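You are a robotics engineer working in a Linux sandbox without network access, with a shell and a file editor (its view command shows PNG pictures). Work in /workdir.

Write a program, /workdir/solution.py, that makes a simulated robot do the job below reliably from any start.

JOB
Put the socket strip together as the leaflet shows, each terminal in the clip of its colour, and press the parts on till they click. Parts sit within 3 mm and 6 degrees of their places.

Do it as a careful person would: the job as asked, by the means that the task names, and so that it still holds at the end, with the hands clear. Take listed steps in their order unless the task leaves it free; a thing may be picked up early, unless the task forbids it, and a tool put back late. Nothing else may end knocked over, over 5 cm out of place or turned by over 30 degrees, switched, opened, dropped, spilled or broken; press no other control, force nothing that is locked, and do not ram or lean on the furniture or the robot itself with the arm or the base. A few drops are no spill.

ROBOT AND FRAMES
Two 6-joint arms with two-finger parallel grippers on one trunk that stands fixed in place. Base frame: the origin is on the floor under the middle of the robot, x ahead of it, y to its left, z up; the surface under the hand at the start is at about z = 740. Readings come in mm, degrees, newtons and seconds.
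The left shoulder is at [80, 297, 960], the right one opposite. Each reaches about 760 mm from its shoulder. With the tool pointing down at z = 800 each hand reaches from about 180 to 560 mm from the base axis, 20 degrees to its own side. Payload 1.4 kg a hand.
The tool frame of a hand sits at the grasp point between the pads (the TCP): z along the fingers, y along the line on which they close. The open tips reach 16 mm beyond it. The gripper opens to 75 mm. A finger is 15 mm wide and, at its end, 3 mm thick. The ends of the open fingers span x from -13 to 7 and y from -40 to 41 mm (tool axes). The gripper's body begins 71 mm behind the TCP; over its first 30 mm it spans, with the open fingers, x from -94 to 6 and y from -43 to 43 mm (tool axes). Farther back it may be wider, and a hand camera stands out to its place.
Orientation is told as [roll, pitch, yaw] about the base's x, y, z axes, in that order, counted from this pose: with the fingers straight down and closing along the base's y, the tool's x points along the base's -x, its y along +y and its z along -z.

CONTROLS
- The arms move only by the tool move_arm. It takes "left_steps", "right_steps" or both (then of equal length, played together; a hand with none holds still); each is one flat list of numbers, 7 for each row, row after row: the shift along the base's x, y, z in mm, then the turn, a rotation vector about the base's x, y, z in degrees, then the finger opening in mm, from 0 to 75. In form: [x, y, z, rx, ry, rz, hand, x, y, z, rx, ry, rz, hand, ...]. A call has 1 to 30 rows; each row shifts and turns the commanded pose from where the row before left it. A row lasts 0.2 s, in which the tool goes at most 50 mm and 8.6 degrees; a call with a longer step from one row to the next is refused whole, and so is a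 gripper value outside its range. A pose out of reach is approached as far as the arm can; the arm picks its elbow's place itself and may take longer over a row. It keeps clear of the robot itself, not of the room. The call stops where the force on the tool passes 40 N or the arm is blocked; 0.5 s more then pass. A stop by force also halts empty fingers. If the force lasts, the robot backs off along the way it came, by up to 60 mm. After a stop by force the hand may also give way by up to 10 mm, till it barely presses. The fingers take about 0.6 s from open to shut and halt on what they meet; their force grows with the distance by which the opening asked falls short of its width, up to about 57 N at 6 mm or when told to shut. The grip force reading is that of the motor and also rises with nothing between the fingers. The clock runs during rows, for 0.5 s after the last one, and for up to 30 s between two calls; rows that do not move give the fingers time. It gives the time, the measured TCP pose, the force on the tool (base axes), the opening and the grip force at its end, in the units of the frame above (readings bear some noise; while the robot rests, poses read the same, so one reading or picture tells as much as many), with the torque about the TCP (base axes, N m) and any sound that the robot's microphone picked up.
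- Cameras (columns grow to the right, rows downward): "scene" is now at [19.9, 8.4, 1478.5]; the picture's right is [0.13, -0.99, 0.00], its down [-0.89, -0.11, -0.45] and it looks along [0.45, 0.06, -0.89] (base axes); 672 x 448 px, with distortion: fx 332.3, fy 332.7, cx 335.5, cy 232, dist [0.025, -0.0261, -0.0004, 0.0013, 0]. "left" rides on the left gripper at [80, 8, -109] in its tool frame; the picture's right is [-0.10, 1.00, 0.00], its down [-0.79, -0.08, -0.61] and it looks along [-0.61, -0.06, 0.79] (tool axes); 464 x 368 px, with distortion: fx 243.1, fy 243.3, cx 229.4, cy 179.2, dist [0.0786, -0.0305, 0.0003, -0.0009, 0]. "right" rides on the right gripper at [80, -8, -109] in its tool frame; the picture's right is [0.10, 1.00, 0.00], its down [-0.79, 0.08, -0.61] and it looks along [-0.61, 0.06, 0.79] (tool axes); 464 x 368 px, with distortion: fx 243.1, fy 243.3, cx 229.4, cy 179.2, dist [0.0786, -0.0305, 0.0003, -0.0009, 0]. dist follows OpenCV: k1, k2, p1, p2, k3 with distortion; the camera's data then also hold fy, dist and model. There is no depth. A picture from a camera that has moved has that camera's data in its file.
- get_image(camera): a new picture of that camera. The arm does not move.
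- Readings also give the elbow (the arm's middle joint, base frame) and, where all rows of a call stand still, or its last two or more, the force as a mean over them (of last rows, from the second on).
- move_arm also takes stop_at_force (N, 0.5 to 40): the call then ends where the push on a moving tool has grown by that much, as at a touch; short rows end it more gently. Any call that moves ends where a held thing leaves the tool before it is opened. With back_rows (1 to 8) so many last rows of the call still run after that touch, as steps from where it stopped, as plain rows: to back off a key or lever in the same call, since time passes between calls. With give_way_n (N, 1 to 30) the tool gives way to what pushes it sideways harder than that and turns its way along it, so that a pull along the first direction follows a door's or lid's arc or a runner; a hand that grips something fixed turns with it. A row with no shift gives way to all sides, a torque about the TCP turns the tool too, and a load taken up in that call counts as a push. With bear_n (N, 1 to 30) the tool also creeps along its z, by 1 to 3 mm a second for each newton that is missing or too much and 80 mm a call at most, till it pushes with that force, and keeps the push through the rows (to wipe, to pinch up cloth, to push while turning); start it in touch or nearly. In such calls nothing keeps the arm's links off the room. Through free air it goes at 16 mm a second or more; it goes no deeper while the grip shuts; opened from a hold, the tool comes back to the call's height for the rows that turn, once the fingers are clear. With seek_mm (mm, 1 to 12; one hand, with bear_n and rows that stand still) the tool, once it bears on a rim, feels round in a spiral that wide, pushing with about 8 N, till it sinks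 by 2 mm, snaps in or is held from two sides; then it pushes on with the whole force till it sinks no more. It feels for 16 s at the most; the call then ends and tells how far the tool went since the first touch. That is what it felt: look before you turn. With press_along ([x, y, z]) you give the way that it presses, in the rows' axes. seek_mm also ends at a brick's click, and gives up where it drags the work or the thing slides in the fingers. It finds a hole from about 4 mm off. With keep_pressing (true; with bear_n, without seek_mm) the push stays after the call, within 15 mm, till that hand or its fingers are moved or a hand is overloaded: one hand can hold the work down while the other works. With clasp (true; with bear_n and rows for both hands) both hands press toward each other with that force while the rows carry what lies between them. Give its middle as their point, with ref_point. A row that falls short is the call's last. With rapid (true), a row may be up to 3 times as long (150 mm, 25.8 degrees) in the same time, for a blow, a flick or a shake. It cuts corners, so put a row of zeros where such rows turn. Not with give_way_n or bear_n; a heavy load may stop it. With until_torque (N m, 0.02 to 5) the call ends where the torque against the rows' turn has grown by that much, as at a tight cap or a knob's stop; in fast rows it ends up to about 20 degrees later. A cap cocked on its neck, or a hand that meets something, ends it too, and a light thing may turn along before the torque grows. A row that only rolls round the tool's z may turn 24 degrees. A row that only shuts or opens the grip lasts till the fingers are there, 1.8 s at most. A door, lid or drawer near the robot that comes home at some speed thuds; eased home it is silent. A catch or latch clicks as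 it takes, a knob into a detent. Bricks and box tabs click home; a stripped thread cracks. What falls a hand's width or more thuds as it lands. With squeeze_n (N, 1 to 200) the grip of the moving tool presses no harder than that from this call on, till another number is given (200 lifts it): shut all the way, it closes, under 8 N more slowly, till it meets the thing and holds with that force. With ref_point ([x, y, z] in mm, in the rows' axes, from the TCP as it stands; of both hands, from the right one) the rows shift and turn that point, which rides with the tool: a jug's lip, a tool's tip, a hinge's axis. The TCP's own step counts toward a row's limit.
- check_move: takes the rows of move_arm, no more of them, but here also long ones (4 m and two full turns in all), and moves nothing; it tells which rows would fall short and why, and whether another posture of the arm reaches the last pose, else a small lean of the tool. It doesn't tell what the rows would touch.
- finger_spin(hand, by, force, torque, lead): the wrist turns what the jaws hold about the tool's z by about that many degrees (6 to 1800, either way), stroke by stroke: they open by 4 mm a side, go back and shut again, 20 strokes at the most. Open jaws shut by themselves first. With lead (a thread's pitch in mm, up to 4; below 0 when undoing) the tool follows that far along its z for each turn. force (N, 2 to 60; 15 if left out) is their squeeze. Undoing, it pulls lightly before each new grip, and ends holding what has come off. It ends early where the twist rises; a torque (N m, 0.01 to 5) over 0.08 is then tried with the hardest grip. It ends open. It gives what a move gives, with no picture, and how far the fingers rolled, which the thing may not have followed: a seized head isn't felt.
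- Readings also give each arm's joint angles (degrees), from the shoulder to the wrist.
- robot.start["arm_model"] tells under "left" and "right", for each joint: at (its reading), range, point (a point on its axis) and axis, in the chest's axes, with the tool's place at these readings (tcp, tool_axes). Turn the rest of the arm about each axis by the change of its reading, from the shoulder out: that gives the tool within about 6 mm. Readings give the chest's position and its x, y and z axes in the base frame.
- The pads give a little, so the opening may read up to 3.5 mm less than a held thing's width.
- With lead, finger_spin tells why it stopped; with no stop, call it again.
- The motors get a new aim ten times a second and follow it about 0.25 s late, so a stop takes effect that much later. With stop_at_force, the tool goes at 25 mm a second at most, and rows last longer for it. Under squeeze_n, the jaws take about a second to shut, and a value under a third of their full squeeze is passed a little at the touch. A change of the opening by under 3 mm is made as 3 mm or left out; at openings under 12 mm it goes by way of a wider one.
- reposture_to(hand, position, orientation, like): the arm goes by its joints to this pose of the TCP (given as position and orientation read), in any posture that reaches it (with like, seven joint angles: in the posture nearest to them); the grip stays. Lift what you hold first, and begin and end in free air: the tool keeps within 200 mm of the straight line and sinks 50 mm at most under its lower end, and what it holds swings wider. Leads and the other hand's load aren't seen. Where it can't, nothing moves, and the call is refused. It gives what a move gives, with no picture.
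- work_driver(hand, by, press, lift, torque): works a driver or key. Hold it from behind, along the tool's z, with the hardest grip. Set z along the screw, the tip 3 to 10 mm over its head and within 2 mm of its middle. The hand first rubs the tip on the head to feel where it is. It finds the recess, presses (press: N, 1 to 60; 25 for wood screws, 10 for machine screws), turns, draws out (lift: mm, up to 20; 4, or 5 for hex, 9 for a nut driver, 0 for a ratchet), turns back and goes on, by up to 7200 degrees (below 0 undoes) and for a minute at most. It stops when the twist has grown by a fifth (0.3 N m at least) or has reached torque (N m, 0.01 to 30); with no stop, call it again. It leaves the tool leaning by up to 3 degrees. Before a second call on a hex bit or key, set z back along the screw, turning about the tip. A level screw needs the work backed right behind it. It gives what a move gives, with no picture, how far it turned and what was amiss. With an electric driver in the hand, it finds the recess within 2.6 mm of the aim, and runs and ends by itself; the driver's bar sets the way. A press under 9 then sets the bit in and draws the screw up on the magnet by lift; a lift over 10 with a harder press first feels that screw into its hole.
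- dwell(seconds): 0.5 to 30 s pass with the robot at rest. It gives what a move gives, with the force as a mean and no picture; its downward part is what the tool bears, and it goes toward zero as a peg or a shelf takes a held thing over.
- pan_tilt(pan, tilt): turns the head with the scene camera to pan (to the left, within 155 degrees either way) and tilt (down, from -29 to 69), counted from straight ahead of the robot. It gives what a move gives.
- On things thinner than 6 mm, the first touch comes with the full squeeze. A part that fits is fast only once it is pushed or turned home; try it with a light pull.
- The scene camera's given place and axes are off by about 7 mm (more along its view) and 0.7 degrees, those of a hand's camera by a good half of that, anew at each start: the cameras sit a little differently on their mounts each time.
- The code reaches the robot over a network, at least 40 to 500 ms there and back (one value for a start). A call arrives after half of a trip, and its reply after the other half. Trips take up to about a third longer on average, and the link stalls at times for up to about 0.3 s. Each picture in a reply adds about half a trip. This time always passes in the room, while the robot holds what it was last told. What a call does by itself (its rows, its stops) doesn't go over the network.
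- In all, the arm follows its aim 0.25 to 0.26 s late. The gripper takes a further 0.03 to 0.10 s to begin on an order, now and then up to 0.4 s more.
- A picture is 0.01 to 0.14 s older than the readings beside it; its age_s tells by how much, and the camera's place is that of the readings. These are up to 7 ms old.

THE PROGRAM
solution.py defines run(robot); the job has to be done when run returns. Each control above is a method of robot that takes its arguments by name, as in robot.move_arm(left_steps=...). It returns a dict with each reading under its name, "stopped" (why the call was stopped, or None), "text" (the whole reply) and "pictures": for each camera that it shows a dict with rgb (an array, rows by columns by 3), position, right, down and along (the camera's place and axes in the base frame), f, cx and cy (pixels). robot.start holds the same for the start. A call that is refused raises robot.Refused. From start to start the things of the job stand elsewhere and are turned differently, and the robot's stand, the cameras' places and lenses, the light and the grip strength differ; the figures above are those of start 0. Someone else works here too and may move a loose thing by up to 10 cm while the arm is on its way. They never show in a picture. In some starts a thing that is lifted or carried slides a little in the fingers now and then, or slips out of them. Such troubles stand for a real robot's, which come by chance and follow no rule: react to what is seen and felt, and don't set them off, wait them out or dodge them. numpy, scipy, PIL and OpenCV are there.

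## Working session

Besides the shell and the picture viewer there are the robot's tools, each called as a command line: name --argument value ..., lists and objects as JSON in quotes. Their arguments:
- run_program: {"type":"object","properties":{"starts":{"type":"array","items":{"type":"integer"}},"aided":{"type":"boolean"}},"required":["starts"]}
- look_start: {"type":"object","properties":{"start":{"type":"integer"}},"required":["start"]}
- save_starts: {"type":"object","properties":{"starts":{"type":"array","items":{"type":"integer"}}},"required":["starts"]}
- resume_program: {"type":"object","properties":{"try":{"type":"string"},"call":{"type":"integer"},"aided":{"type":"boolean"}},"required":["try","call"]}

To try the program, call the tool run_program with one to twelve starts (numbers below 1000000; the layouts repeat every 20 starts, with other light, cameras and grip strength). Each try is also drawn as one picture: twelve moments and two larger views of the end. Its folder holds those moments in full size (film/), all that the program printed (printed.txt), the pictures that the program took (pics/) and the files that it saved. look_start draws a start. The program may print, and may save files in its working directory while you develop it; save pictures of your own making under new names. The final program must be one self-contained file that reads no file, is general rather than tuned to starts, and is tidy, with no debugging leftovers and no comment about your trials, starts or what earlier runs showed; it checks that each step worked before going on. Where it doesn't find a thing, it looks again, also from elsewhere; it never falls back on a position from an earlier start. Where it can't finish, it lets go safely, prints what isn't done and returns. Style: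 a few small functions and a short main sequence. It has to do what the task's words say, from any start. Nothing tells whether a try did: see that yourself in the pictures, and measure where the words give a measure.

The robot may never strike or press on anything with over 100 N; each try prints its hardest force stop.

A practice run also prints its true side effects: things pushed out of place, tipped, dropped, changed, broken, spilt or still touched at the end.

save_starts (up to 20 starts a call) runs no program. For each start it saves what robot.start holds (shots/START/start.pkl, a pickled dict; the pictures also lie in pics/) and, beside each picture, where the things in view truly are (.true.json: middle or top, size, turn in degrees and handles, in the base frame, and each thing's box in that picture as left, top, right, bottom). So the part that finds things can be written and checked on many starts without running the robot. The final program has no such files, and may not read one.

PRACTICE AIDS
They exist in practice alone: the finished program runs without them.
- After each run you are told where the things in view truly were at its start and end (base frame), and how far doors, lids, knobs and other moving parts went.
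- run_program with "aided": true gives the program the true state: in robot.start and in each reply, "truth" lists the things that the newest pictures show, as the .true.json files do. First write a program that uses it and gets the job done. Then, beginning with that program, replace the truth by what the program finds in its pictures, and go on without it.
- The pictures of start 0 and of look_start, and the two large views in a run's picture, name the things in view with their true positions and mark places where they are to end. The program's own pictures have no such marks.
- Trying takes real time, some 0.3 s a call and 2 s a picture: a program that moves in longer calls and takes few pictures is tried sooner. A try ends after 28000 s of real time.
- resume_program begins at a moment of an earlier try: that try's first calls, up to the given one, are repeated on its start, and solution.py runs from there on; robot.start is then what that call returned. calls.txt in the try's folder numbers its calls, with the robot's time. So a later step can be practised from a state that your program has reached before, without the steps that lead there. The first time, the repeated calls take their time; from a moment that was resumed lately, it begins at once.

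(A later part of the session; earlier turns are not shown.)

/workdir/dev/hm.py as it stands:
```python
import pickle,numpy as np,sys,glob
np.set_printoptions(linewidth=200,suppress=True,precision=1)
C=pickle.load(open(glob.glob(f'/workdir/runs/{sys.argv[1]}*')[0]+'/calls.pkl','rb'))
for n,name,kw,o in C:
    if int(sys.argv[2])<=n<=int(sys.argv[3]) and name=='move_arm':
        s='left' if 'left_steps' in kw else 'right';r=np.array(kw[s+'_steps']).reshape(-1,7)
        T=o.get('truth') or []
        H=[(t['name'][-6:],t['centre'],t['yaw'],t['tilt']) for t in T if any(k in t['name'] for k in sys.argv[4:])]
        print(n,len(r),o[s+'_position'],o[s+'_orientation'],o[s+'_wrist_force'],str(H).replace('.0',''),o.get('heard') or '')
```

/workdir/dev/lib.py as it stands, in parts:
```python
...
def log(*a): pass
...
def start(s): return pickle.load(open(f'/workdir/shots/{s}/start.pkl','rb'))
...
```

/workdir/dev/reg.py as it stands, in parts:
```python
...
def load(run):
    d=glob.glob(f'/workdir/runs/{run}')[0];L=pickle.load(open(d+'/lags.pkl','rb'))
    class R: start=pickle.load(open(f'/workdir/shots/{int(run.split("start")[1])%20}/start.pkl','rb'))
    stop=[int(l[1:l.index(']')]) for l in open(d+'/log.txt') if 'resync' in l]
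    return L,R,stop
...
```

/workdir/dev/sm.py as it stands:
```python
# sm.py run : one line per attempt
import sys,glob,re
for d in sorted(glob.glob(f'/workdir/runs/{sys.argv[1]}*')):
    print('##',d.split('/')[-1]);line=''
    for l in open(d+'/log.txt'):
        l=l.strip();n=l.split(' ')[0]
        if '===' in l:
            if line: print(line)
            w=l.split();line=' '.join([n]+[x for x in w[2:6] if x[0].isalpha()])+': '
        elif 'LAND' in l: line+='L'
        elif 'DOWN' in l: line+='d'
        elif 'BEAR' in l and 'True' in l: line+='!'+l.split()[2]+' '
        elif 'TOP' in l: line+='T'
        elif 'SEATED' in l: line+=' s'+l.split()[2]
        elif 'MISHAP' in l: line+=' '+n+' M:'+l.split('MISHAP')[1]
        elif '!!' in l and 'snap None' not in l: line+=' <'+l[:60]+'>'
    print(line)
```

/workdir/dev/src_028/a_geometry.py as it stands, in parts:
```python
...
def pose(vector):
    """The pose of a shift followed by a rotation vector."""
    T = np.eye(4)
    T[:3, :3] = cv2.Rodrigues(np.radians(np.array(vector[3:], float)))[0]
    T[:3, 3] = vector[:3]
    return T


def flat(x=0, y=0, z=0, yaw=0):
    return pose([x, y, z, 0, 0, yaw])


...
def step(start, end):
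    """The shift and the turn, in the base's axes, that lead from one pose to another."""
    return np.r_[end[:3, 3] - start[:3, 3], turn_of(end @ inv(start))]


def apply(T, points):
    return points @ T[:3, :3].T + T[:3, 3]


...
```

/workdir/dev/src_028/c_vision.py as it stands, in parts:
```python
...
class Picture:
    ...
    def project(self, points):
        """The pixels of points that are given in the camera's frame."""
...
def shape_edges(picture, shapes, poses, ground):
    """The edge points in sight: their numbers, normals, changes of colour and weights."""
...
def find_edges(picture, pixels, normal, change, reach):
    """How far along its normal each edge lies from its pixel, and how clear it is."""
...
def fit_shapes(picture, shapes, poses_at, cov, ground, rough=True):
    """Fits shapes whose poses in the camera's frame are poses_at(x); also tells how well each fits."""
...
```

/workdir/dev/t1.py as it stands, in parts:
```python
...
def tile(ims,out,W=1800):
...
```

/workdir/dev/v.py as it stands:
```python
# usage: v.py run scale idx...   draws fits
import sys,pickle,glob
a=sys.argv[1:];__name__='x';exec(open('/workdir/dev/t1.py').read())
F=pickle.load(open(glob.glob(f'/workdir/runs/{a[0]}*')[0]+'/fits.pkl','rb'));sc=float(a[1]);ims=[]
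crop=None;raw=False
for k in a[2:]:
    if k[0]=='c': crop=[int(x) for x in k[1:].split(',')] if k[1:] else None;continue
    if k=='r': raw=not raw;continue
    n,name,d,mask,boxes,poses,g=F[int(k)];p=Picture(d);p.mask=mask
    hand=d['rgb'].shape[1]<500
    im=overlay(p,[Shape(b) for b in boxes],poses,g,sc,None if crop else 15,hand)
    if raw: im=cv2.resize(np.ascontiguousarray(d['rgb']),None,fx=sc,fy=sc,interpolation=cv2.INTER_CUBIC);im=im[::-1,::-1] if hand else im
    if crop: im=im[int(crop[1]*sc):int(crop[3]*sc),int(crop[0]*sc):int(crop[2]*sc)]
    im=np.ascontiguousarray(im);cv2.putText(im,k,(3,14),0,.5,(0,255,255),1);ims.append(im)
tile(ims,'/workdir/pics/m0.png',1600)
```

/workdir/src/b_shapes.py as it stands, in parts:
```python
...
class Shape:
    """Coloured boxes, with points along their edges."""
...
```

```bash
cd /workdir && python dev/v.py 029_start11 1.6 97 99 r 99 && cp pics/m0.png pics/m1.png && python dev/v.py 029_start8 2.2 c130,60,330,260 83 r 83 r 84 && grep -n "^\[1[789]\|^\[2" runs/029_start8/log.txt | grep -v "survey \(cover\|rocker\|sw\|so\|ca\)" | cut -c1-200 | sed -n 5,50p
```

```text
31:[21] grasp err [-0.7  -0.58 -0.96 -0.04  0.03 -0.24]
32:[22] closed 58.40 59.0
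33:[28] checkpoint 0
34:[28] === fit brown terminal left 3.00 [  0. -15. -90.] [  0. -15. -90.]
189:[172]    fit 82 housing [-0.04 -0.16 -0.01  0.01 -0.   -0.02  0.22 -0.1  -0.04 -0.    0.11 -0.02 -0.   -0.02  0.01] score [0.79 0.5 ] [148.  19.]
190:[172] HOME [ 0.59 -1.03  0.92  0.07  0.05 -0.61]
191:[176]    fit 83 housing [-0.01  0.04  0.12 -0.07  0.01  0.04  0.85  0.67 -0.08  0.41  0.04  0.14 -0.01  0.1   0.  ] score [0.84 0.54] [215.  41.]
192:[176] SEATED 0.54
193:[176] MISHAP grommet it did not stay in its place
194:[180] survey housing 0.77 [389.2   45.55 740.  ] -90.00
202:[180] survey grommet 0.51 [343.41  95.88 740.  ] -45.00
203:[180] === fit grommet right 3.28 [ -0. -15.  45.] [ -0. -15.  -0.]
204:[182] mount 1.00 [  83.13   -9.8  -114.76]
205:[182]    fit 84 cover [ 0.43  0.12 -0.08  0.56 -1.16 -0.04  6.7  -3.07 -0.87] score [0.99] [320.]
206:[184] mount 0.98 [  83.22  -10.11 -114.62]
207:[184]    fit 85 cover [-0.08  0.01 -0.09 -0.1  -0.33 -0.29  0.54 -0.02  0.56] score [0.98] [169.]
208:[186] mount 0.98 [  83.25  -10.07 -114.67]
209:[186]    fit 86 housing [ 0.06  0.02  0.39 -0.13  0.33 -0.92  6.84 -3.15 -0.51] score [0.91] [280.]
210:[188] mount 0.97 [  83.28  -10.14 -114.65]
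211:[188]    fit 87 housing [-0.19  0.04 -0.1  -0.17  0.02 -0.56  0.56 -0.57  0.67] score [0.95] [256.]
212:[188] calibrated right [ 0.23  0.18  0.13  0.16 -1.14 -1.82] [array([3.1 , 7.24]), array([3.72, 7.39])]
213:[190]    fit 88 grommet [-0.24 -0.36  0.72 -0.24  0.02 -0.46 -7.5   6.18 -1.93] score [0.43] [35.]
214:[190]    fit 89 grommet [-0.02 -0.37  0.73 -0.24 -0.03 -0.1  -7.76 -1.26  2.14] score [0.4] [43.]
215:[190]    fit 90 grommet [ 0.05 -0.26  0.52 -0.17 -0.04 -0.18 -3.22  4.65 -2.74] score [0.27] [47.]
216:[190]    fit 91 grommet [-0.15  0.02 -0.04  0.01  0.04  0.01 -3.39 -1.65  3.47] score [0.34] [33.]
217:[190]    fit 92 grommet [ 0.2  -0.17  0.34 -0.11 -0.07  0.09  6.2   2.83 -0.23] score [0.19] [32.]
218:[190]    fit 93 grommet [-0.02 -0.14  0.29 -0.1  -0.01  0.01  0.96  2.99  2.4 ] score [0.29] [51.]
219:[190]    fit 94 grommet [-0.05 -0.4   0.8  -0.26 -0.02 -0.1   7.79  3.55  2.7 ] score [0.44] [34.]
220:[190]    fit 95 grommet [-0.05 -0.4   0.8  -0.26 -0.02 -0.1   7.79  3.55  2.7 ] score [0.44] [34.]
221:[190]    fit 96 grommet [-0.03 -0.14  0.27 -0.09 -0.    0.08 10.97  4.88  2.61] score [0.25] [34.]
222:[190] MISHAP grommet the grommet is not where it was
223:[194] survey housing 0.77 [389.2   45.55 740.  ] -90.00
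231:[194] survey grommet 0.52 [343.4  103.24 740.  ] -90.00
232:[194] === fit grommet left 3.46 [ -0. -15.  -0.] [ -0. -15.  -0.]
233:[196]    fit 97 grommet [ 0.13  0.02 -0.01 -0.03 -0.03  0.   -6.52  3.86 -0.43] score [0.23] [55.]
234:[196]    fit 98 grommet [ 0.09 -0.03 -0.62 -0.07 -0.02  0.12 -3.14 -8.16 -9.84] score [0.16] [49.]
235:[196]    fit 99 grommet [ 0.16  0.   -0.53 -0.08 -0.03  0.04 -6.67 -8.53 -0.93] score [0.24] [37.]
236:[196]    fit 100 grommet [-0.   -0.05 -0.45 -0.03  0.    0.04 -1.15 -2.96 -3.16] score [0.07] [52.]
237:[196]    fit 101 grommet [ 0.06  0.14  0.71  0.05 -0.01  0.01  1.19  4.97 -2.39] score [0.08] [36.]
238:[196]    fit 102 grommet [ 0.15  0.02 -0.44 -0.08 -0.04 -0.02 -5.33  7.74  4.99] score [0.23] [48.]
239:[196]    fit 103 grommet [ 0.16  0.03 -0.39 -0.05 -0.04  0.   -3.46  9.02  2.56] score [0.5] [37.]
240:[196]    fit 104 grommet [ 0.16  0.03 -0.39 -0.05 -0.04  0.   -3.46  9.02  2.56] score [0.5] [37.]
241:[196]    fit 105 grommet [ 0.05  0.01 -0.15 -0.   -0.01 -0.02 -5.94  9.73  2.21] score [0.49] [40.]
242:[196] MISHAP grommet the grommet is not where it was
243:[200] survey housing 0.79 [386.67  44.05 740.  ] -90.00
251:[200] survey grommet 0.57 [340.88  98.61 740.  ] -45.00
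```

View /workdir/pics/m1.png

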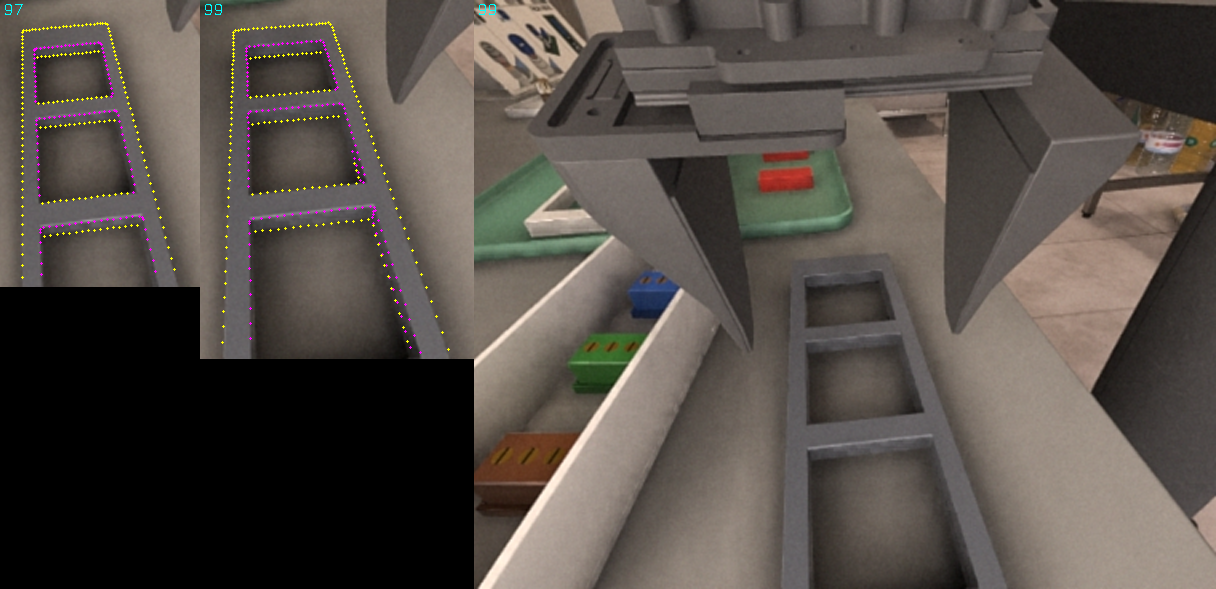

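View /workdir/pics/m0.png

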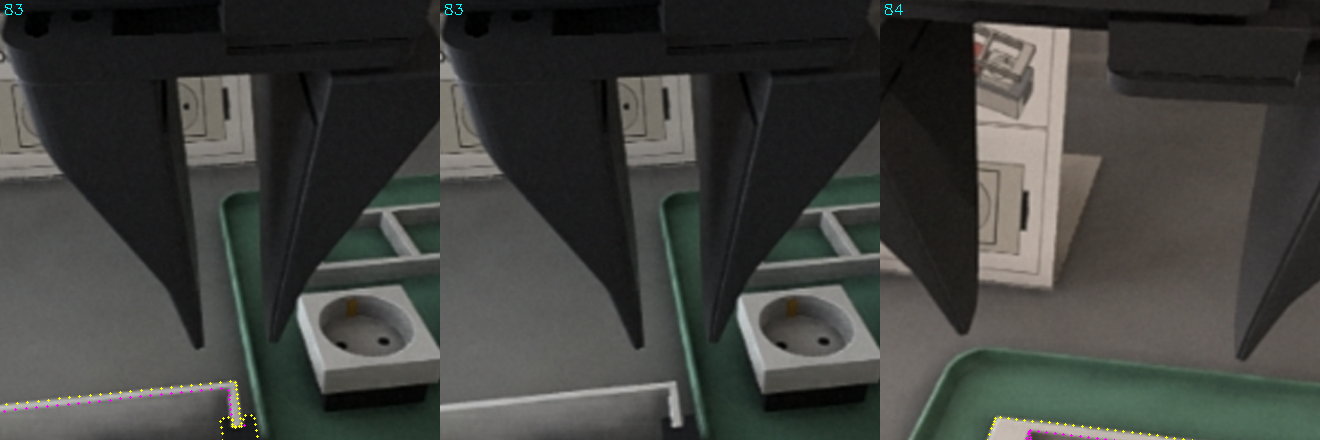

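```bash
cd /workdir && cat dev/reg.py dev/t1.py dev/lib.py | head -90; grep -n "^\[22[6-9]\]\|^\[23[0-3]\]" runs/029_start9/log.txt | cut -c1-200; python dev/hm.py 029_start9 1 600 "module tray" | head -20
```

```text
import sys,glob,pickle,numpy as np
exec(''.join(open(f).read() for f in sorted(glob.glob('/workdir/src/[a-e]_*.py'))))
np.set_printoptions(linewidth=200,suppress=True,precision=2,formatter={'float':lambda x:'%6.2f'%x})
def load(run):
    d=glob.glob(f'/workdir/runs/{run}')[0];L=pickle.load(open(d+'/lags.pkl','rb'))
    class R: start=pickle.load(open(f'/workdir/shots/{int(run.split("start")[1])%20}/start.pkl','rb'))
    stop=[int(l[1:l.index(']')]) for l in open(d+'/log.txt') if 'resync' in l]
    return L,R,stop
def feats(arm,l):
    q=l['q'];T,J=arm.forward(q);Ji=inv(J);B=np.eye(6);B[3:,3:]=T[:3,:3]
    return Ji@B,T,J
if __name__=='__main__':
  for run in sys.argv[1:]:
    L,R,stop=load(run)
    for side in ('left','right'):
        arm=Arm(R,side);S=[l for l in L if l['side']==side and not l['touch'] and (side=='right' or not stop or l['n']<stop[0])]
        if len(S)<20: continue
        print(run,side,len(S),R.start[side+'_position'],R.start[side+'_orientation'])
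        for name in ('const','cart','cart+sag','cart+sag+grav'):
            A=[];y=[];jj=[];Js=[]
            for l in S:
                F,T,J=feats(arm,l);g=np.diag(J[2]/8)
                M=np.hstack([np.diag(l['way']),np.eye(6)*('const' in name or 'sag' in name),-F*('cart' in name),g*('grav' in name),np.diag(abs(J[2]/8)*l['way'])*('grav' in name)])
                m=l['moved']&(abs(l['err'])<3);A+=list(M[m]);y+=list(l['lag'][m]);jj+=list(np.flatnonzero(m))
            A=np.array(A);y=np.array(y);jj=np.array(jj);w=np.ones(len(y))
            for _ in range(8):
                x=np.linalg.solve(A.T@(A*w[:,None])+0.01*np.eye(A.shape[1]),A.T@(w*y));r=y-A@x;w=1/(1+(r/0.2)**2)
            print(name.ljust(14),'rms',np.array([np.sqrt(np.mean(np.minimum(r[jj==j]**2,1))) for j in range(6)]),'fr',x[:6],'sag',x[6:12],'off',x[12:18], *(['g',x[19:23],x[25:29]] if 'grav' in name else []))
import pickle,time,sys
for f in 'a_geometry b_shapes c_vision'.split(): exec(open(f'/workdir/src/{f}.py').read())
np.set_printoptions(linewidth=200,suppress=True,precision=2)
def toolpose(r,h): return pose_from_angles(r[h+'_position'],r[h+'_orientation'])
def overlay(p,shapes,poses,ground,scale=3,pad=12,rot=True):
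    idx,n,ch,w=shape_edges(p,shapes,poses,ground);uv=p.project(np.vstack([apply(T,s.points) for s,T in zip(shapes,poses)]))[idx]
    im=cv2.resize(np.ascontiguousarray(p.data['rgb']),None,fx=scale,fy=scale,interpolation=cv2.INTER_CUBIC)
    for (u,v),c in zip(uv,ch): cv2.circle(im,(int(round((u+.5)*scale-.5)),int(round((v+.5)*scale-.5))),1,(255,255,0) if c.any() else (255,0,255),-1)
    if len(uv) and pad is not None:
        a=np.maximum((uv.min(0)-pad)*scale,0).astype(int);b=((uv.max(0)+pad)*scale).astype(int);im=im[a[1]:b[1],a[0]:b[0]]
    return im[::-1,::-1] if rot else im
def tile(ims,out,W=1800):
    rows=[[]];x=0
    for im in ims:
        if x+im.shape[1]>W and rows[-1]: rows.append([]);x=0
        rows[-1].append(im);x+=im.shape[1]
    H=sum(max(i.shape[0] for i in r) for r in rows);W=max(sum(i.shape[1] for i in r) for r in rows);o=np.zeros((H,W,3),np.uint8);y=0
    for r in rows:
        x=0
        for im in r: o[y:y+im.shape[0],x:x+im.shape[1]]=im;x+=im.shape[1]
        y+=max(i.shape[0] for i in r)
    cv2.imwrite(out,o[...,::-1])
if __name__=='__main__':
    from lay import things
    TH={t['name']+str(i):t for i,t in enumerate(things(0))}
    S={'housing':HOUSING,'grommet':GROMMET,'brown':TERMINALS[BROWN],'blue t':TERMINALS[BLUE],'green terminal':TERMINALS[GREEN],'carrier':CARRIER,'socket module':SOCKET,'switch module':SWITCH,'rocker':ROCKER,'cover':COVER}
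    ims=[]
    for run in('004_start0','003_start0'):
      for i,(name,c,_,d,r) in enumerate(pickle.load(open(f'/workdir/runs/{run}/log.pkl','rb'))):
        if c=='scene' or (run[:3]=='003' and c=='left'): continue
        p=Picture(d);Tt=toolpose(r,c);M0=inv(Tt)@p.pose;M,sc=fit_mount(p,M0,r[c+'_gripper_width']);mask_gripper(p,M,r[c+'_gripper_width'])
        print(run,i,'mount',M[:3,3],round(sc,2))
        for k,t in TH.items():
            sh=[s for n,s in S.items() if n in k and 'tray' not in k]
            if not sh: continue
            Tw=flat(*t['centre'][:2],t['foot_top_z'][0],t['yaw']);Tc=inv(Tt@M)@Tw
            if p.shows(p.project(apply(Tc,sh[0].points))).mean()<.7 or norm(Tc[:3,3])>260: continue
            g=TABLE if sh[0] is HOUSING else TRAY
            f=lambda x:[inv(Tt@pose(np.r_[0,0,0,x[3:]])@M)@Tw@flat(*x[:3])]
            t0=time.time();x,cov,fo,ex=fit_shapes(p,sh,f,np.diag([8,8,6,2.5,2.5,3.])**2,g)
            print('   ',k,x,'score',fo/ex,ex.round(),round(time.time()-t0,2));ims.append(overlay(p,sh,f(x),g,2))
    tile(ims,'/workdir/pics/m0.png')
import pickle,time,sys,glob
for f in sorted(glob.glob('/workdir/src/[a-y]*.py')): exec(open(f).read())
np.set_printoptions(linewidth=200,suppress=True,precision=2,formatter={'float':lambda x:'%5.2f'%x})
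def log(*a): pass
def debug(*a): pass
def lagged(*a): pass
_s=open('/workdir/dev/t1.py').read();exec(_s[_s.index('def overlay'):_s.index("if __name__")])
sys.path.insert(0,'/workdir/dev');from lay import things
def start(s): return pickle.load(open(f'/workdir/shots/{s}/start.pkl','rb'))
def paint(v): return np.vstack([PALETTE,[(255,0,255)]]).astype(np.uint8)[v.kinds][::-1,::-1]
240:[229]    fit 94 housing [-0.22 -0.1  -0.03 -0.07 -0.04 -0.42  5.02 -3.99  1.17 -0.06  0.21  0.33 -0.06 -0.03  0.  ] score [0.9  0.76] [28. 18.]
241:[229] SEATED 0.76
242:[229] checkpoint 5
243:[229] === fit carrier left 3.00 [ -0. -15. -78.] [  0.   -15.   -94.37]
244:[230] !! resync [-0.93 -1.19  6.05 -6.17  2.77 -2.14]
245:[231]    fit 95 carrier [-0.27 -0.53 -0.52 -0.05 -0.54 -0.29  1.17 -7.17  0.16] score [0.88] [174.]
246:[233]    fit 96 carrier [-0.02  0.08 -0.17  0.09  0.06  0.16  0.02 -1.19  0.15] score [0.84] [200.]
1 11 [236.7, 473.5, 949.3] [0.4, 0.5, 0.2] [-2.3, -2.7, -1.6] [('e tray', [381, -148, 746], -92, 0)] 
2 17 [237.1, -471.0, 948.2] [-0.5, 0.3, -0.2] [-2.8, 3.6, -2.5] [('e tray', [381, -148, 746], -92, 0)] 
5 11 [466.5, 394.1, 861.8] [0.1, -14.6, 11.6] [-4.5, -0.6, 0.1] [] 
7 15 [449.7, 377.1, 864.7] [-0.5, -12.4, -76.6] [0.4, 0.5, -2.7] [] 
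9 14 [451.8, 128.3, 864.4] [3.1, -15.8, -1.3] [-5.1, 3.3, -0.9] [('e tray', [381, -148, 746], -92, 0)] 
11 16 [442.6, 127.3, 866.3] [0.6, -12.9, -91.2] [-6.1, 1.7, -0.3] [('e tray', [381, -148, 746], -92, 0)] 
13 4 [441.2, 126.5, 846.6] [0.8, -13.0, -90.4] [-0.7, -0.3, 1.7] [('e tray', [381, -148, 746], -92, 0)] 
15 7 [441.4, 124.5, 804.8] [0.8, -13.2, -91.8] [0.0, 0.3, 1.0] [('e tray', [381, -148, 746], -92, 0)] 
17 7 [441.6, 124.1, 779.9] [0.9, -13.2, -91.9] [0.3, 1.0, 1.7] [('e tray', [381, -148, 746], -92, 0)] 
19 3 [441.7, 123.9, 779.0] [1.0, -13.3, -91.9] [-0.1, 0.2, 1.9] [('e tray', [381, -148, 746], -92, 0)] 
21 5 [441.6, 124.0, 778.8] [1.0, -13.3, -92.0] [-0.3, 1.2, 4.0] [('e tray', [381, -148, 746], -92, 0)] 
22 7 [440.5, 124.7, 834.3] [0.3, -13.1, -92.0] [0.5, 0.5, -3.8] [('e tray', [381, -148, 746], -92, 0)] 
23 8 [270.4, 100.7, 839.0] [1.3, -13.3, -90.8] [4.2, -2.9, -0.7] [('e tray', [381, -148, 746], -92, 0)] 
24 8 [268.9, 101.0, 789.7] [1.3, -13.2, -90.4] [0.2, 1.2, 1.6] [('e tray', [381, -148, 746], -92, 0)] 
25 7 [270.2, 100.5, 779.5] [1.3, -13.9, -90.1] [-1.2, 0.0, 6.1] [('e tray', [381, -148, 746], -92, 0)] 
26 5 [270.1, 100.0, 779.9] [1.4, -13.9, -90.3] [0.4, 0.9, -0.9] [('e tray', [381, -148, 746], -92, 0)] 
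27 7 [271.7, 99.4, 805.9] [1.6, -14.1, -89.9] [0.1, -0.3, -2.1] [('e tray', [381, -148, 746], -92, 0)] 
28 5 [272.2, 99.6, 844.3] [1.7, -14.3, -89.9] [0.5, 0.7, -2.9] [('e tray', [381, -148, 746], -92, 0)] 
29 10 [258.6, 314.7, 841.2] [-0.5, -13.2, -90.0] [-2.8, -1.7, -1.0] [] 
31 8 [257.2, 314.9, 792.0] [0.5, -13.3, -89.1] [0.7, -0.7, 1.9] [] Traceback (most recent call last):
  File "/workdir/dev/hm.py", line 9, in <module>
    print(n,len(r),o[s+'_position'],o[s+'_orientation'],o[s+'_wrist_force'],str(H).replace('.0',''),o.get('heard') or '')
    ~~~~~^^^^^^^^^^^^^^^^^^^^^^^^^^^^^^^^^^^^^^^^^^^^^^^^^^^^^^^^^^^^^^^^^^^^^^^^^^^^^^^^^^^^^^^^^^^^^^^^^^^^^^^^^^^^^^^^
BrokenPipeError: [Errno 32] Broken pipe
```

```bash
cd /workdir && python - <<'E'
import pickle,numpy as np
C=pickle.load(open('runs/029_start9/calls.pkl','rb'))
last={}
for n,name,kw,o in C:
    for t in o.get('truth') or []:
        if 'tray' in t['name'] or 'housing' in t['name']:
            k=t['name'];v=(t['centre'][:2],t['yaw'])
            if k not in last or np.hypot(*(np.array(v[0])-last[k][0]))>3: print(n,k,v);last[k]=v
for n,name,kw,o in C:
    if 226<=n<=231 and name=='move_arm': print(n,len(list(kw.values())[0])//7,o['left_position'],o['left_orientation'],o['left_joint angles'],o['left_wrist_force'],o['text'][:200].split('\n')[0], np.array(list(kw.values())[0]).reshape(-1,7)[:,:6].sum(0).round())
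E
python dev/sm.py 029_start9 >/dev/null; grep "===" runs/029_start9/log.txt
```

```text
1 socket housing ([441.0, 126.0], -91.0)
1 green terminal tray ([356.0, 385.0], -88.0)
1 green module tray ([381.0, -148.0], -92.0)
2 white parts tray ([600.0, -580.0], -90.0)
23 socket housing ([268.0, 101.0], -90.0)
44 socket housing ([270.0, 98.0], -91.0)
82 socket housing ([270.0, 93.0], -90.0)
93 socket housing ([272.0, 90.0], -90.0)
103 socket housing ([275.0, 92.0], -90.0)
132 socket housing ([279.0, 92.0], -88.0)
160 socket housing ([282.0, 88.0], -89.0)
171 socket housing ([286.0, 82.0], -90.0)
182 socket housing ([289.0, 81.0], -92.0)
185 socket housing ([291.0, 84.0], -92.0)
191 socket housing ([295.0, 81.0], -92.0)
194 socket housing ([304.0, 77.0], -98.0)
194 green module tray ([382.0, -154.0], -92.0)
224 socket housing ([309.0, 69.0], -95.0)
224 green module tray ([382.0, -160.0], -91.0)
227 socket housing ([305.0, 64.0], -93.0)
227 green module tray ([383.0, -163.0], -91.0)
256 socket housing ([308.0, 62.0], -93.0)
401 socket housing ([311.0, 61.0], -92.0)
412 socket housing ([308.0, 60.0], -90.0)
420 green module tray ([384.0, -167.0], -90.0)
461 socket housing ([311.0, 59.0], -90.0)
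226 5 [304.2, -33.8, 795.0] [-0.3, -19.8, -7.1] [55.3, 35.5, 0.0, 101.0, 29.8, 104.4, 46.3] [-0.4, 2.1, -2.4] time: 415.8 [0. 0. 0. 0. 0. 0.]
227 7 [321.1, -56.0, 840.7] [-4.7, -23.6, -5.4] [55.2, 32.0, 0.0, 96.1, 32.7, 104.6, 46.3] [0.6, -0.2, -2.9] time: 417.8 [ 11. -16.  46.  -3.  -2.   0.]
228 3 [331.7, -71.0, 871.4] [-8.1, -26.1, -3.9] [55.1, 30.2, 0.0, 92.4, 34.1, 104.5, 46.3] [0.3, 0.6, -3.0] time: 419.0 [ 10. -14.  27.  -3.  -2.  -0.]
230 17 [465.4, 370.7, 862.2] [-2.7, -14.7, -75.2] [-9.9, 36.6, 0.0, 81.9, 63.0, 75.1, -85.7] [-5.9, -1.5, -0.7] time: 424.3 [136. 449. -26.  13.   4. -70.]
[4] === move housing left 3.00 [458.31 121.71] [285.  95.] [  0. -15. -90.]
[27] === fit brown terminal left 3.00 [  0. -15. -90.] [  0. -15. -90.]
[57] === fit green terminal left 6.00 [  0. -15.  90.] [  0.   -15.   -90.64]
[116] === fit blue terminal left 6.00 [  0. -15.  90.] [  0.   -15.   -91.04]
[145] === fit grommet left 3.00 [ -0. -15.  15.] [  0.   -15.    -0.64]
[196] === fit grommet left 3.00 [ -0. -15.  -0.] [  0. -15.  -9.]
[229] === fit carrier left 3.00 [ -0. -15. -78.] [  0.   -15.   -94.37]
[269] === fit socket left 3.35 [  0. -15. -90.] [  0.   -15.   -94.68]
[307] === fit socket right 3.00 [  0. -15.  90.] [  0.   -15.    84.69]
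[348] === fit switch right 3.00 [  0. -15.  90.] [  0.   -15.    88.27]
[383] === fit rocker left 3.00 [  0. -15. -90.] [  0.   -15.   -91.51]
[444] === fit rocker right 3.00 [  0. -15.  90.] [ -0.   -15.    88.27]
[475] === fit cover right 3.00 [  0. -15.  84.] [ -0.   -15.    90.08]
```

```bash
cd /workdir && python - <<'E'
import pickle,numpy as np
np.set_printoptions(linewidth=200,suppress=True,precision=1)
C=pickle.load(open('runs/029_start9/calls.pkl','rb'));L={l['n']:l for l in pickle.load(open('runs/029_start9/lags.pkl','rb'))}
for n,name,kw,o in C:
    if 203<=n<=232 and name=='move_arm': print(n,len(list(kw.values())[0])//7,o['left_position'],o['left_joint angles'],o['left_wrist_force'],L[n]['lag'] if n in L else '', np.array(list(kw.values())[0]).reshape(-1,7)[:,:6].sum(0).round(), [l for l in o['text'].split('\n') if ':' not in l[:25]][:2])
print(C[226][3]['text'])
print(pickle.load(open('shots/9/start.pkl','rb'))['arm_model']['left']['range'])
E
```

```text
203 4 [326.2, 339.3, 773.6] [-7.3, 15.2, 0.0, 140.3, 8.7, 90.3, -5.7] [-2.5, -1.5, 2.2] [-0.7  0.9 -0.2  0.7  0.9 -0.9] [3. 2. 3. 0. 1. 0.] ["left joints allow a turn about the tool's z of: [120.0, -130.0]"]
205 4 [324.4, 339.6, 772.9] [-7.4, 15.2, 0.0, 140.5, 8.7, 90.3, -5.7] [-0.6, 0.4, 2.0] [-0.7  1.   0.8  0.7  0.9 -0.9] [-11.  -1.  -4.  -0.   1.   0.] ["left joints allow a turn about the tool's z of: [120.0, -130.0]"]
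207 5 [324.3, 340.0, 772.9] [-7.5, 15.2, 0.0, 140.5, 8.7, 90.3, -5.8] [0.6, -1.3, 4.0]  [0. 0. 0. 0. 0. 0.] ["left joints allow a turn about the tool's z of: [120.0, -130.0]"]
208 7 [325.2, 340.7, 830.8] [-7.6, 4.5, 0.0, 135.6, 23.9, 90.3, -5.8] [0.7, -1.1, -2.6] [-0.4 -0.7 -0.7  1.   0.8 -0.8] [15.  2. 70.  0. -3.  0.] ["left joints allow a turn about the tool's z of: [120.0, -130.0]"]
209 14 [287.0, -19.0, 827.9] [55.6, 29.9, 0.0, 101.3, 37.9, 103.4, 46.5] [-2.4, 5.3, -0.3] [ 0.2  1.4 -1.1  0.9  0.5  0.4] [ -40. -365.  -13.   -1.   -0.   -9.] ["left joints allow a turn about the tool's z of: [170.0, -70.0]"]
211 5 [295.2, -10.4, 820.4] [50.0, 24.2, 0.0, 113.7, 22.3, 93.7, 43.7] [2.6, -3.8, -1.5] [ 0.  -1.5  0.9 -0.3 -0.8 -0.6] [  6.   8.   4. -14.   1.  -1.] ["left joints allow a turn about the tool's z of: [170.0, -70.0]"]
213 6 [289.7, -12.4, 813.2] [50.7, 25.0, 0.0, 114.5, 20.9, 93.6, 43.7] [-0.5, 0.1, 2.0] [ 0.4  1.2  0.8 -0.5 -0.5 -0.5] [-12.   1. -24.   2.   2.  -1.] ["left joints allow a turn about the tool's z of: [170.0, -70.0]"]
214 6 [290.1, -12.7, 807.3] [50.8, 25.7, 0.0, 115.1, 19.5, 93.9, 44.1] [0.7, -0.2, 3.0] [ 0.3  1.2  0.7 -0.3  0.9  0.5] [ 3.  2. -6.  1. -1.  2.] ["left joints allow a turn about the tool's z of: [170.0, -70.0]"]
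215 8 [289.5, -16.1, 806.4] [51.6, 26.8, 0.0, 113.4, 21.1, 94.9, 44.9] [-1.6, 5.2, 0.9] [ 0.5  1.1 -0.5  0.1  0.   0.5] [  1. -11.   5.   0.   0.  -0.] ["left joints allow a turn about the tool's z of: [170.0, -70.0]"]
216 13 [293.6, -19.8, 805.8] [52.0, 38.9, 0.0, 92.1, 44.9, 95.9, 43.5] [-3.1, 4.8, 0.1] [ 0.4  1.4 -0.8  1.   0.7 -0.4] [ 4.  1. -2. 14.  8. -2.] ["left joints allow a turn about the tool's z of: [170.0, -70.0]"]
217 8 [300.3, -19.7, 805.4] [51.0, 40.3, 0.0, 89.8, 46.3, 95.3, 42.7] [-4.2, 3.8, 1.2] [-0.5  1.4 -0.8  0.4 -0.6 -0.5] [10. -0. -0. -1.  1.  1.] ["left joints allow a turn about the tool's z of: [170.0, -70.0]"]
218 11 [296.4, -21.2, 801.8] [54.6, 34.3, 0.0, 100.9, 34.2, 102.9, 45.9] [3.1, -3.8, -1.4] [ 0.6 -1.5  0.9 -0.7  1.   0.4] [ -5.  -5.   9.  -3. -13.   1.] ["left joints allow a turn about the tool's z of: [170.0, -70.0]"]
219 5 [293.9, -21.8, 800.4] [55.3, 34.1, 0.0, 101.7, 33.4, 103.9, 46.3] [3.9, -3.6, -1.4] [ 0.3 -1.5  1.1 -0.6  0.1  0.5] [-5.  0. -3. -0.  0. -0.] ["left joints allow a turn about the tool's z of: [170.0, -70.0]"]
221 8 [294.0, -22.1, 786.0] [55.3, 35.6, 0.0, 103.0, 30.2, 104.0, 46.3] [0.3, 0.7, 3.1] [ 0.2  1.6  0.4 -0.3 -0.   0.4] [ -3.   4. -32.   2.   1.   0.] ["left joints allow a turn about the tool's z of: [170.0, -70.0]"]
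222 5 [294.0, -22.2, 786.0] [55.3, 35.6, 0.0, 103.0, 30.2, 104.0, 46.3] [0.3, 0.3, 3.7]  [-14.  23. -21.   5.   3.  -0.] ["left hand out of reach, approached as far as the arm can: row 1 (row 1: the arm would meet the robot's body; short by 12.0 mm and 2.0 degrees)", "left joints allow a turn about the tool's z of: [170.0, -70.0]"]
223 2 [294.0, -22.2, 786.0] [55.3, 35.6, 0.0, 103.0, 30.1, 104.0, 46.3] [0.9, 0.8, 4.5]  [0. 0. 0. 0. 0. 0.] ["left joints allow a turn about the tool's z of: [170.0, -70.0]"]
224 5 [300.2, -29.4, 792.9] [55.3, 35.5, 0.0, 101.4, 30.5, 104.1, 46.3] [0.5, 2.4, -2.4]  [ 19. -27.  33.  -6.  -4.  -0.] ["left joints allow a turn about the tool's z of: [170.0, -70.0]"]
226 5 [304.2, -33.8, 795.0] [55.3, 35.5, 0.0, 101.0, 29.8, 104.4, 46.3] [-0.4, 2.1, -2.4]  [0. 0. 0. 0. 0. 0.] ["left joints allow a turn about the tool's z of: [170.0, -70.0]"]
227 7 [321.1, -56.0, 840.7] [55.2, 32.0, 0.0, 96.1, 32.7, 104.6, 46.3] [0.6, -0.2, -2.9] [ 0.2 -0.7  2.4  2.7 -0.6 -0. ] [ 11. -16.  46.  -3.  -2.   0.] ["left joints allow a turn about the tool's z of: [170.0, -70.0]"]
228 3 [331.7, -71.0, 871.4] [55.1, 30.2, 0.0, 92.4, 34.1, 104.5, 46.3] [0.3, 0.6, -3.0] [ 0.2 -0.8  1.9  1.8 -0.6 -0.1] [ 10. -14.  27.  -3.  -2.  -0.] ["left joints allow a turn about the tool's z of: [170.0, -70.0]"]
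230 17 [465.4, 370.7, 862.2] [-9.9, 36.6, 0.0, 81.9, 63.0, 75.1, -85.7] [-5.9, -1.5, -0.7] [0. 0. 0. 0. 0. 0.] [136. 449. -26.  13.   4. -70.] ["left joints allow a turn about the tool's z of: [30.0, -210.0]"]
232 9 [457.7, 378.7, 790.3] [-10.0, 39.3, 0.0, 95.0, 44.9, 78.0, -86.9] [0.3, -0.1, 1.0] [-0.3 -0.   1.4 -0.5  0.5 -0.2] [-14.   9. -75.   3.  -1.  -1.] ["left joints allow a turn about the tool's z of: [30.0, -210.0]"]
time: 417.8
left_position: [321.1, -56.0, 840.7]
left_orientation: [-4.7, -23.6, -5.4]
left_wrist_force: [0.6, -0.2, -2.9]
left_mean force: [0.86, 0.22, -2.91]
left_wrist_torque: [-0.04, -0.06, -0.03]
left_gripper_width: 17.1
left_finger_force: 0.0
left_joint angles: [55.2, 32.0, 0.0, 96.1, 32.7, 104.6, 46.3]
left_elbow: [151.0, 169.0, 1183.9]
right_position: [240.7, -476.0, 949.6]
right_orientation: [-0.9, 0.0, 0.1]
right_wrist_force: [-0.1, 1.0, 0.6]
right_mean force: [0.39, 0.18, 0.18]
right_wrist_torque: [0.0, 0.0, -0.02]
right_gripper_width: 75.0
right_finger_force: 0.0
right_joint angles: [-37.6, 2.8, 0.0, 108.6, 68.0, 90.7, -37.7]
right_elbow: [86.1, -320.1, 1224.0]
left joints allow a turn about the tool's z of: [170.0, -70.0]
chest position: [-0.1, -0.0, 960.2]
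chest axes: [[1.0, 0.0, 0.0], [0.0, 1.0, 0.0], [0.0, 0.0, 1.0]]
head pan, tilt: [5.1, 60.0]
[[-148.0, 173.0], [-88.0, 118.0], [0.0, 0.0], [2.0, 175.0], [-88.0, 88.0], [2.0, 178.0], [-118.0, 118.0]]
```

```bash
cd /workdir && cat > dev/fv.py <<'E'
# fv.py run scale idx... : found (green) / missed (red) edge points at the stored poses
import sys
a=sys.argv[1:];exec(open('/workdir/dev/lib.py').read())
F=pickle.load(open(glob.glob(f'/workdir/runs/{a[0]}*')[0]+'/fits.pkl','rb'));sc=float(a[1]);ims=[]
for k in a[2:]:
    k,_,only=k.partition(':')
    n,name,d,mask,boxes,poses,g=F[int(k)];p=Picture(d);p.mask=mask;S=[Shape(b) for b in boxes]
    idx,nr,ch,w=shape_edges(p,S,poses,g);uv=p.project(np.vstack([apply(T,s.points) for s,T in zip(S,poses)]))[idx]
    off,cl=find_edges(p,uv,nr,ch,1.5);im=cv2.resize(np.ascontiguousarray(d['rgb']),None,fx=sc,fy=sc,interpolation=cv2.INTER_CUBIC)
    im=np.clip(im*(110/np.median(im))**0.7,0,255).astype(np.uint8)
    for (u,v),c,o,q in zip(uv,ch,off,cl):
        if c.any(): cv2.circle(im,(int(round((u+.5)*sc-.5)),int(round((v+.5)*sc-.5))),1,(255,0,0) if q<=.2 else (255,255,0) if abs(o)>.8 else (0,255,0),-1)
    if only: uv=uv[idx>=len(S[0].points)]
    lo=np.maximum((uv.min(0)-12)*sc,0).astype(int);hi=((uv.max(0)+12)*sc).astype(int);ims.append(im[lo[1]:hi[1],lo[0]:hi[0]][::-1,::-1]);print(k,'grain',p.grain)
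tile(ims,'/workdir/pics/m0.png',1500)
E
python dev/fv.py 029_start11 2 99 93 82 && cp pics/m0.png pics/m1.png; python dev/fv.py 029_start8 5 83:1; python - <<'E'
import cv2,numpy as np
a=cv2.imread('/workdir/pics/m1.png');b=cv2.imread('/workdir/pics/m0.png')
H=max(len(a),len(b));cv2.imwrite('/workdir/pics/m0.png',np.hstack([np.pad(x,((0,H-len(x)),(0,0),(0,0))) for x in (a,b)]))
E
```

```text
99 grain 3.4999986
93 grain 2.8333294
82 grain 3.1666665
83 grain 2.499998
```

View /workdir/pics/m0.png

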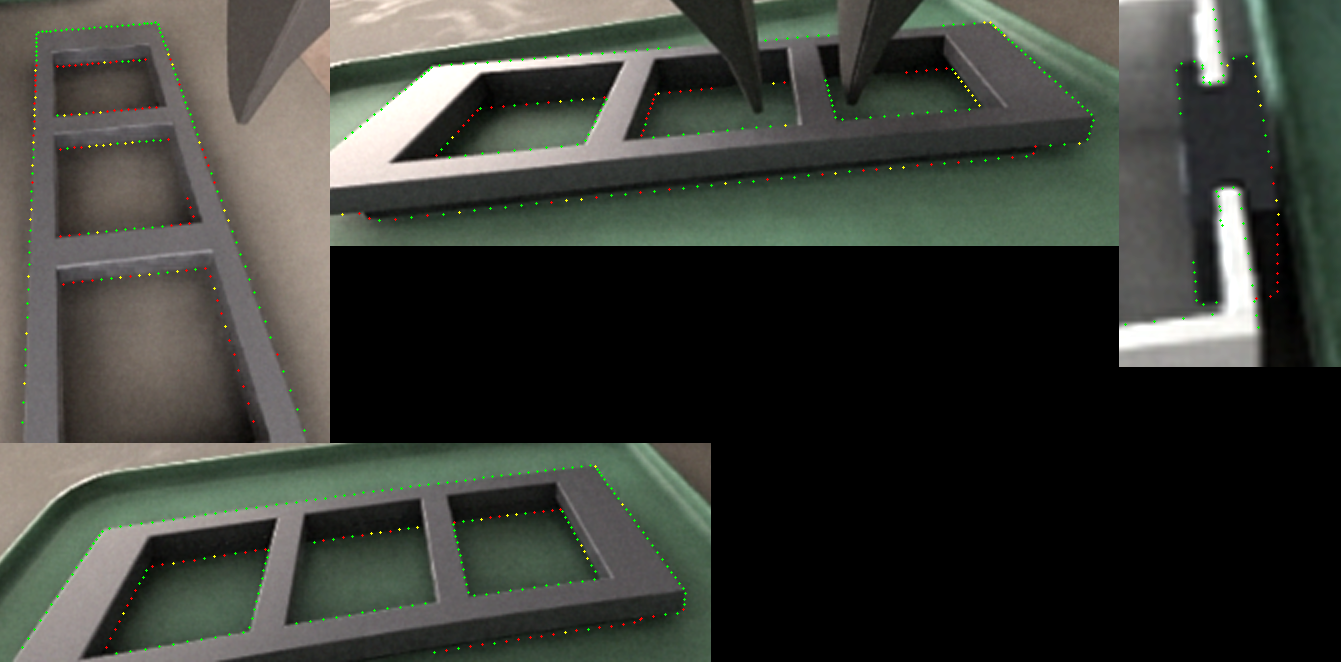

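```bash
cd /workdir && cat > dev/fs.py <<'E'
# scores of right and wrong fits on stored pictures
import sys
a=sys.argv[1:];exec(open('/workdir/dev/lib.py').read())
import collections
rng=np.random.default_rng(1);R=collections.defaultdict(list)
def parts(p,S,poses,g):
    idx,nr,ch,w=shape_edges(p,S,poses,g)
    if len(idx)<5: return np.zeros((len(S),4))
    uv=p.project(np.vstack([apply(T,s.points) for s,T in zip(S,poses)]))[idx]
    off,cl=find_edges(p,uv,nr,ch,1.5);k=ch.any(1);f=(cl>0.2)&(abs(off)<.8);own=idx>=len(S[0].points)
    return np.array([[ (w*m*k).sum(),(w*m*k*f).sum(),(w*m*~k).sum(),(w*m*~k*f).sum()] for m in (~own,own)][:len(S)])
for d in a:
    F=pickle.load(open(f'/workdir/runs/{d}/fits.pkl','rb'));by=collections.defaultdict(list)
    for i,f in enumerate(F): by[f[0]].append(i)
    bad={int(l[1:l.index(']')]) for l in open(f'/workdir/runs/{d}/log.txt') if 'MISHAP' in l and 'carrier' not in l}
    for n,ii in by.items():
        if n in bad: continue
        n,name,dd,mask,boxes,poses,g=F[ii[-1]]
        if name=='housing' and rng.random()<.6: continue
        p=Picture(dd);p.mask=mask;S=[Shape(b) for b in boxes]
        R[name,'true'].append(parts(p,S,poses,g)[0])
        r=rng.uniform(25,70);t=rng.uniform(0,7);T0=poses[0]@flat(r*np.cos(t),r*np.sin(t),0,rng.normal()*10)
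        f=lambda x:[pose([0,0,0,*x[3:]])@T0@flat(x[0],x[1],0,x[2])]+poses[1:]
        x=fit_shapes(p,S,f,np.diag([10,10,4,.4,.4,.4])**2,g)[0];e=step(f(x)[0],poses[0])
        if norm(e[:3])>6: R[name,'false'].append(parts(p,S,f(x),g)[0])
pickle.dump(dict(R),open(f'/tmp/fs_{a[0]}.pkl','wb'))
E
(timeout 550 python dev/fs.py 029_start11 029_start12 029_start18 028_start6 & timeout 550 python dev/fs.py 029_start2 029_start8 029_start9 028_start4; wait); python - <<'E'
import pickle,glob,numpy as np,collections
np.set_printoptions(precision=2,suppress=True,linewidth=200)
R=collections.defaultdict(list)
for f in glob.glob('/tmp/fs_*.pkl'):
    for k,v in pickle.load(open(f,'rb')).items(): R[(k[0].split()[-1],k[1])]+=v
for k in sorted(R):
    ek,fk,eu,fu=np.array(R[k]).T;q=[0,3,10,50] if k[1]=='true' else [50,90,97,100]
    print(str(k).ljust(24),len(ek),np.percentile(fk/(ek+3),q),np.percentile((fk+fu)/(ek+fu+3),q),np.percentile((fk+fu)/(ek+eu+3),q),np.median(ek).round(),np.median(eu).round())
E
```

```text
('carrier', 'false')     53 [0.28 0.55 0.62 0.66] [0.45 0.65 0.73 0.76] [0.38 0.56 0.69 0.73] 205.0 132.0
('carrier', 'true')      72 [0.01 0.47 0.56 0.74] [0.01 0.63 0.71 0.84] [0.01 0.6  0.64 0.78] 206.0 138.0
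('cover', 'false')       31 [0.53 0.8  0.81 0.82] [0.65 0.87 0.88 0.89] [0.48 0.81 0.85 0.87] 177.0 135.0
('cover', 'true')        42 [0.83 0.87 0.9  0.96] [0.89 0.92 0.93 0.98] [0.87 0.88 0.88 0.95] 211.0 144.0
('grommet', 'false')     31 [0.   0.26 0.35 0.43] [0.   0.37 0.4  0.46] [0.   0.2  0.22 0.23] 11.0 3.0
('grommet', 'true')      57 [0.79 0.83 0.86 0.89] [0.84 0.88 0.9  0.93] [0.75 0.76 0.79 0.86] 51.0 30.0
('housing', 'false')     214 [0.24 0.56 0.69 0.86] [0.36 0.73 0.81 0.93] [0.21 0.48 0.6  0.75] 154.0 194.0
('housing', 'true')      270 [0.38 0.69 0.75 0.86] [0.46 0.73 0.79 0.92] [0.28 0.61 0.67 0.78] 167.0 177.0
('rocker', 'false')      19 [0.3  0.71 0.92 0.94] [0.33 0.76 0.94 0.95] [0.26 0.67 0.91 0.92] 50.0 17.0
('rocker', 'true')       51 [0.82 0.87 0.88 0.95] [0.85 0.89 0.9  0.96] [0.73 0.73 0.78 0.89] 62.0 17.0
('socket', 'false')      40 [0.33 0.52 0.6  0.65] [0.35 0.54 0.6  0.65] [0.27 0.43 0.47 0.6 ] 93.0 31.0
('socket', 'true')       58 [0.77 0.79 0.8  0.83] [0.8  0.82 0.83 0.85] [0.69 0.73 0.81 0.85] 105.0 17.0
('switch', 'false')      18 [0.3  0.39 0.46 0.51] [0.32 0.43 0.49 0.54] [0.23 0.34 0.42 0.49] 127.0 48.0
('switch', 'true')       28 [0.73 0.74 0.76 0.82] [0.76 0.76 0.77 0.83] [0.61 0.61 0.63 0.69] 146.0 48.0
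('terminal', 'false')    41 [0.24 0.42 0.61 0.65] [0.24 0.48 0.64 0.68] [0.19 0.38 0.47 0.49] 35.0 11.0
('terminal', 'true')     82 [0.67 0.76 0.82 0.93] [0.73 0.8  0.84 0.93] [0.65 0.72 0.74 0.87] 52.0 11.0
```

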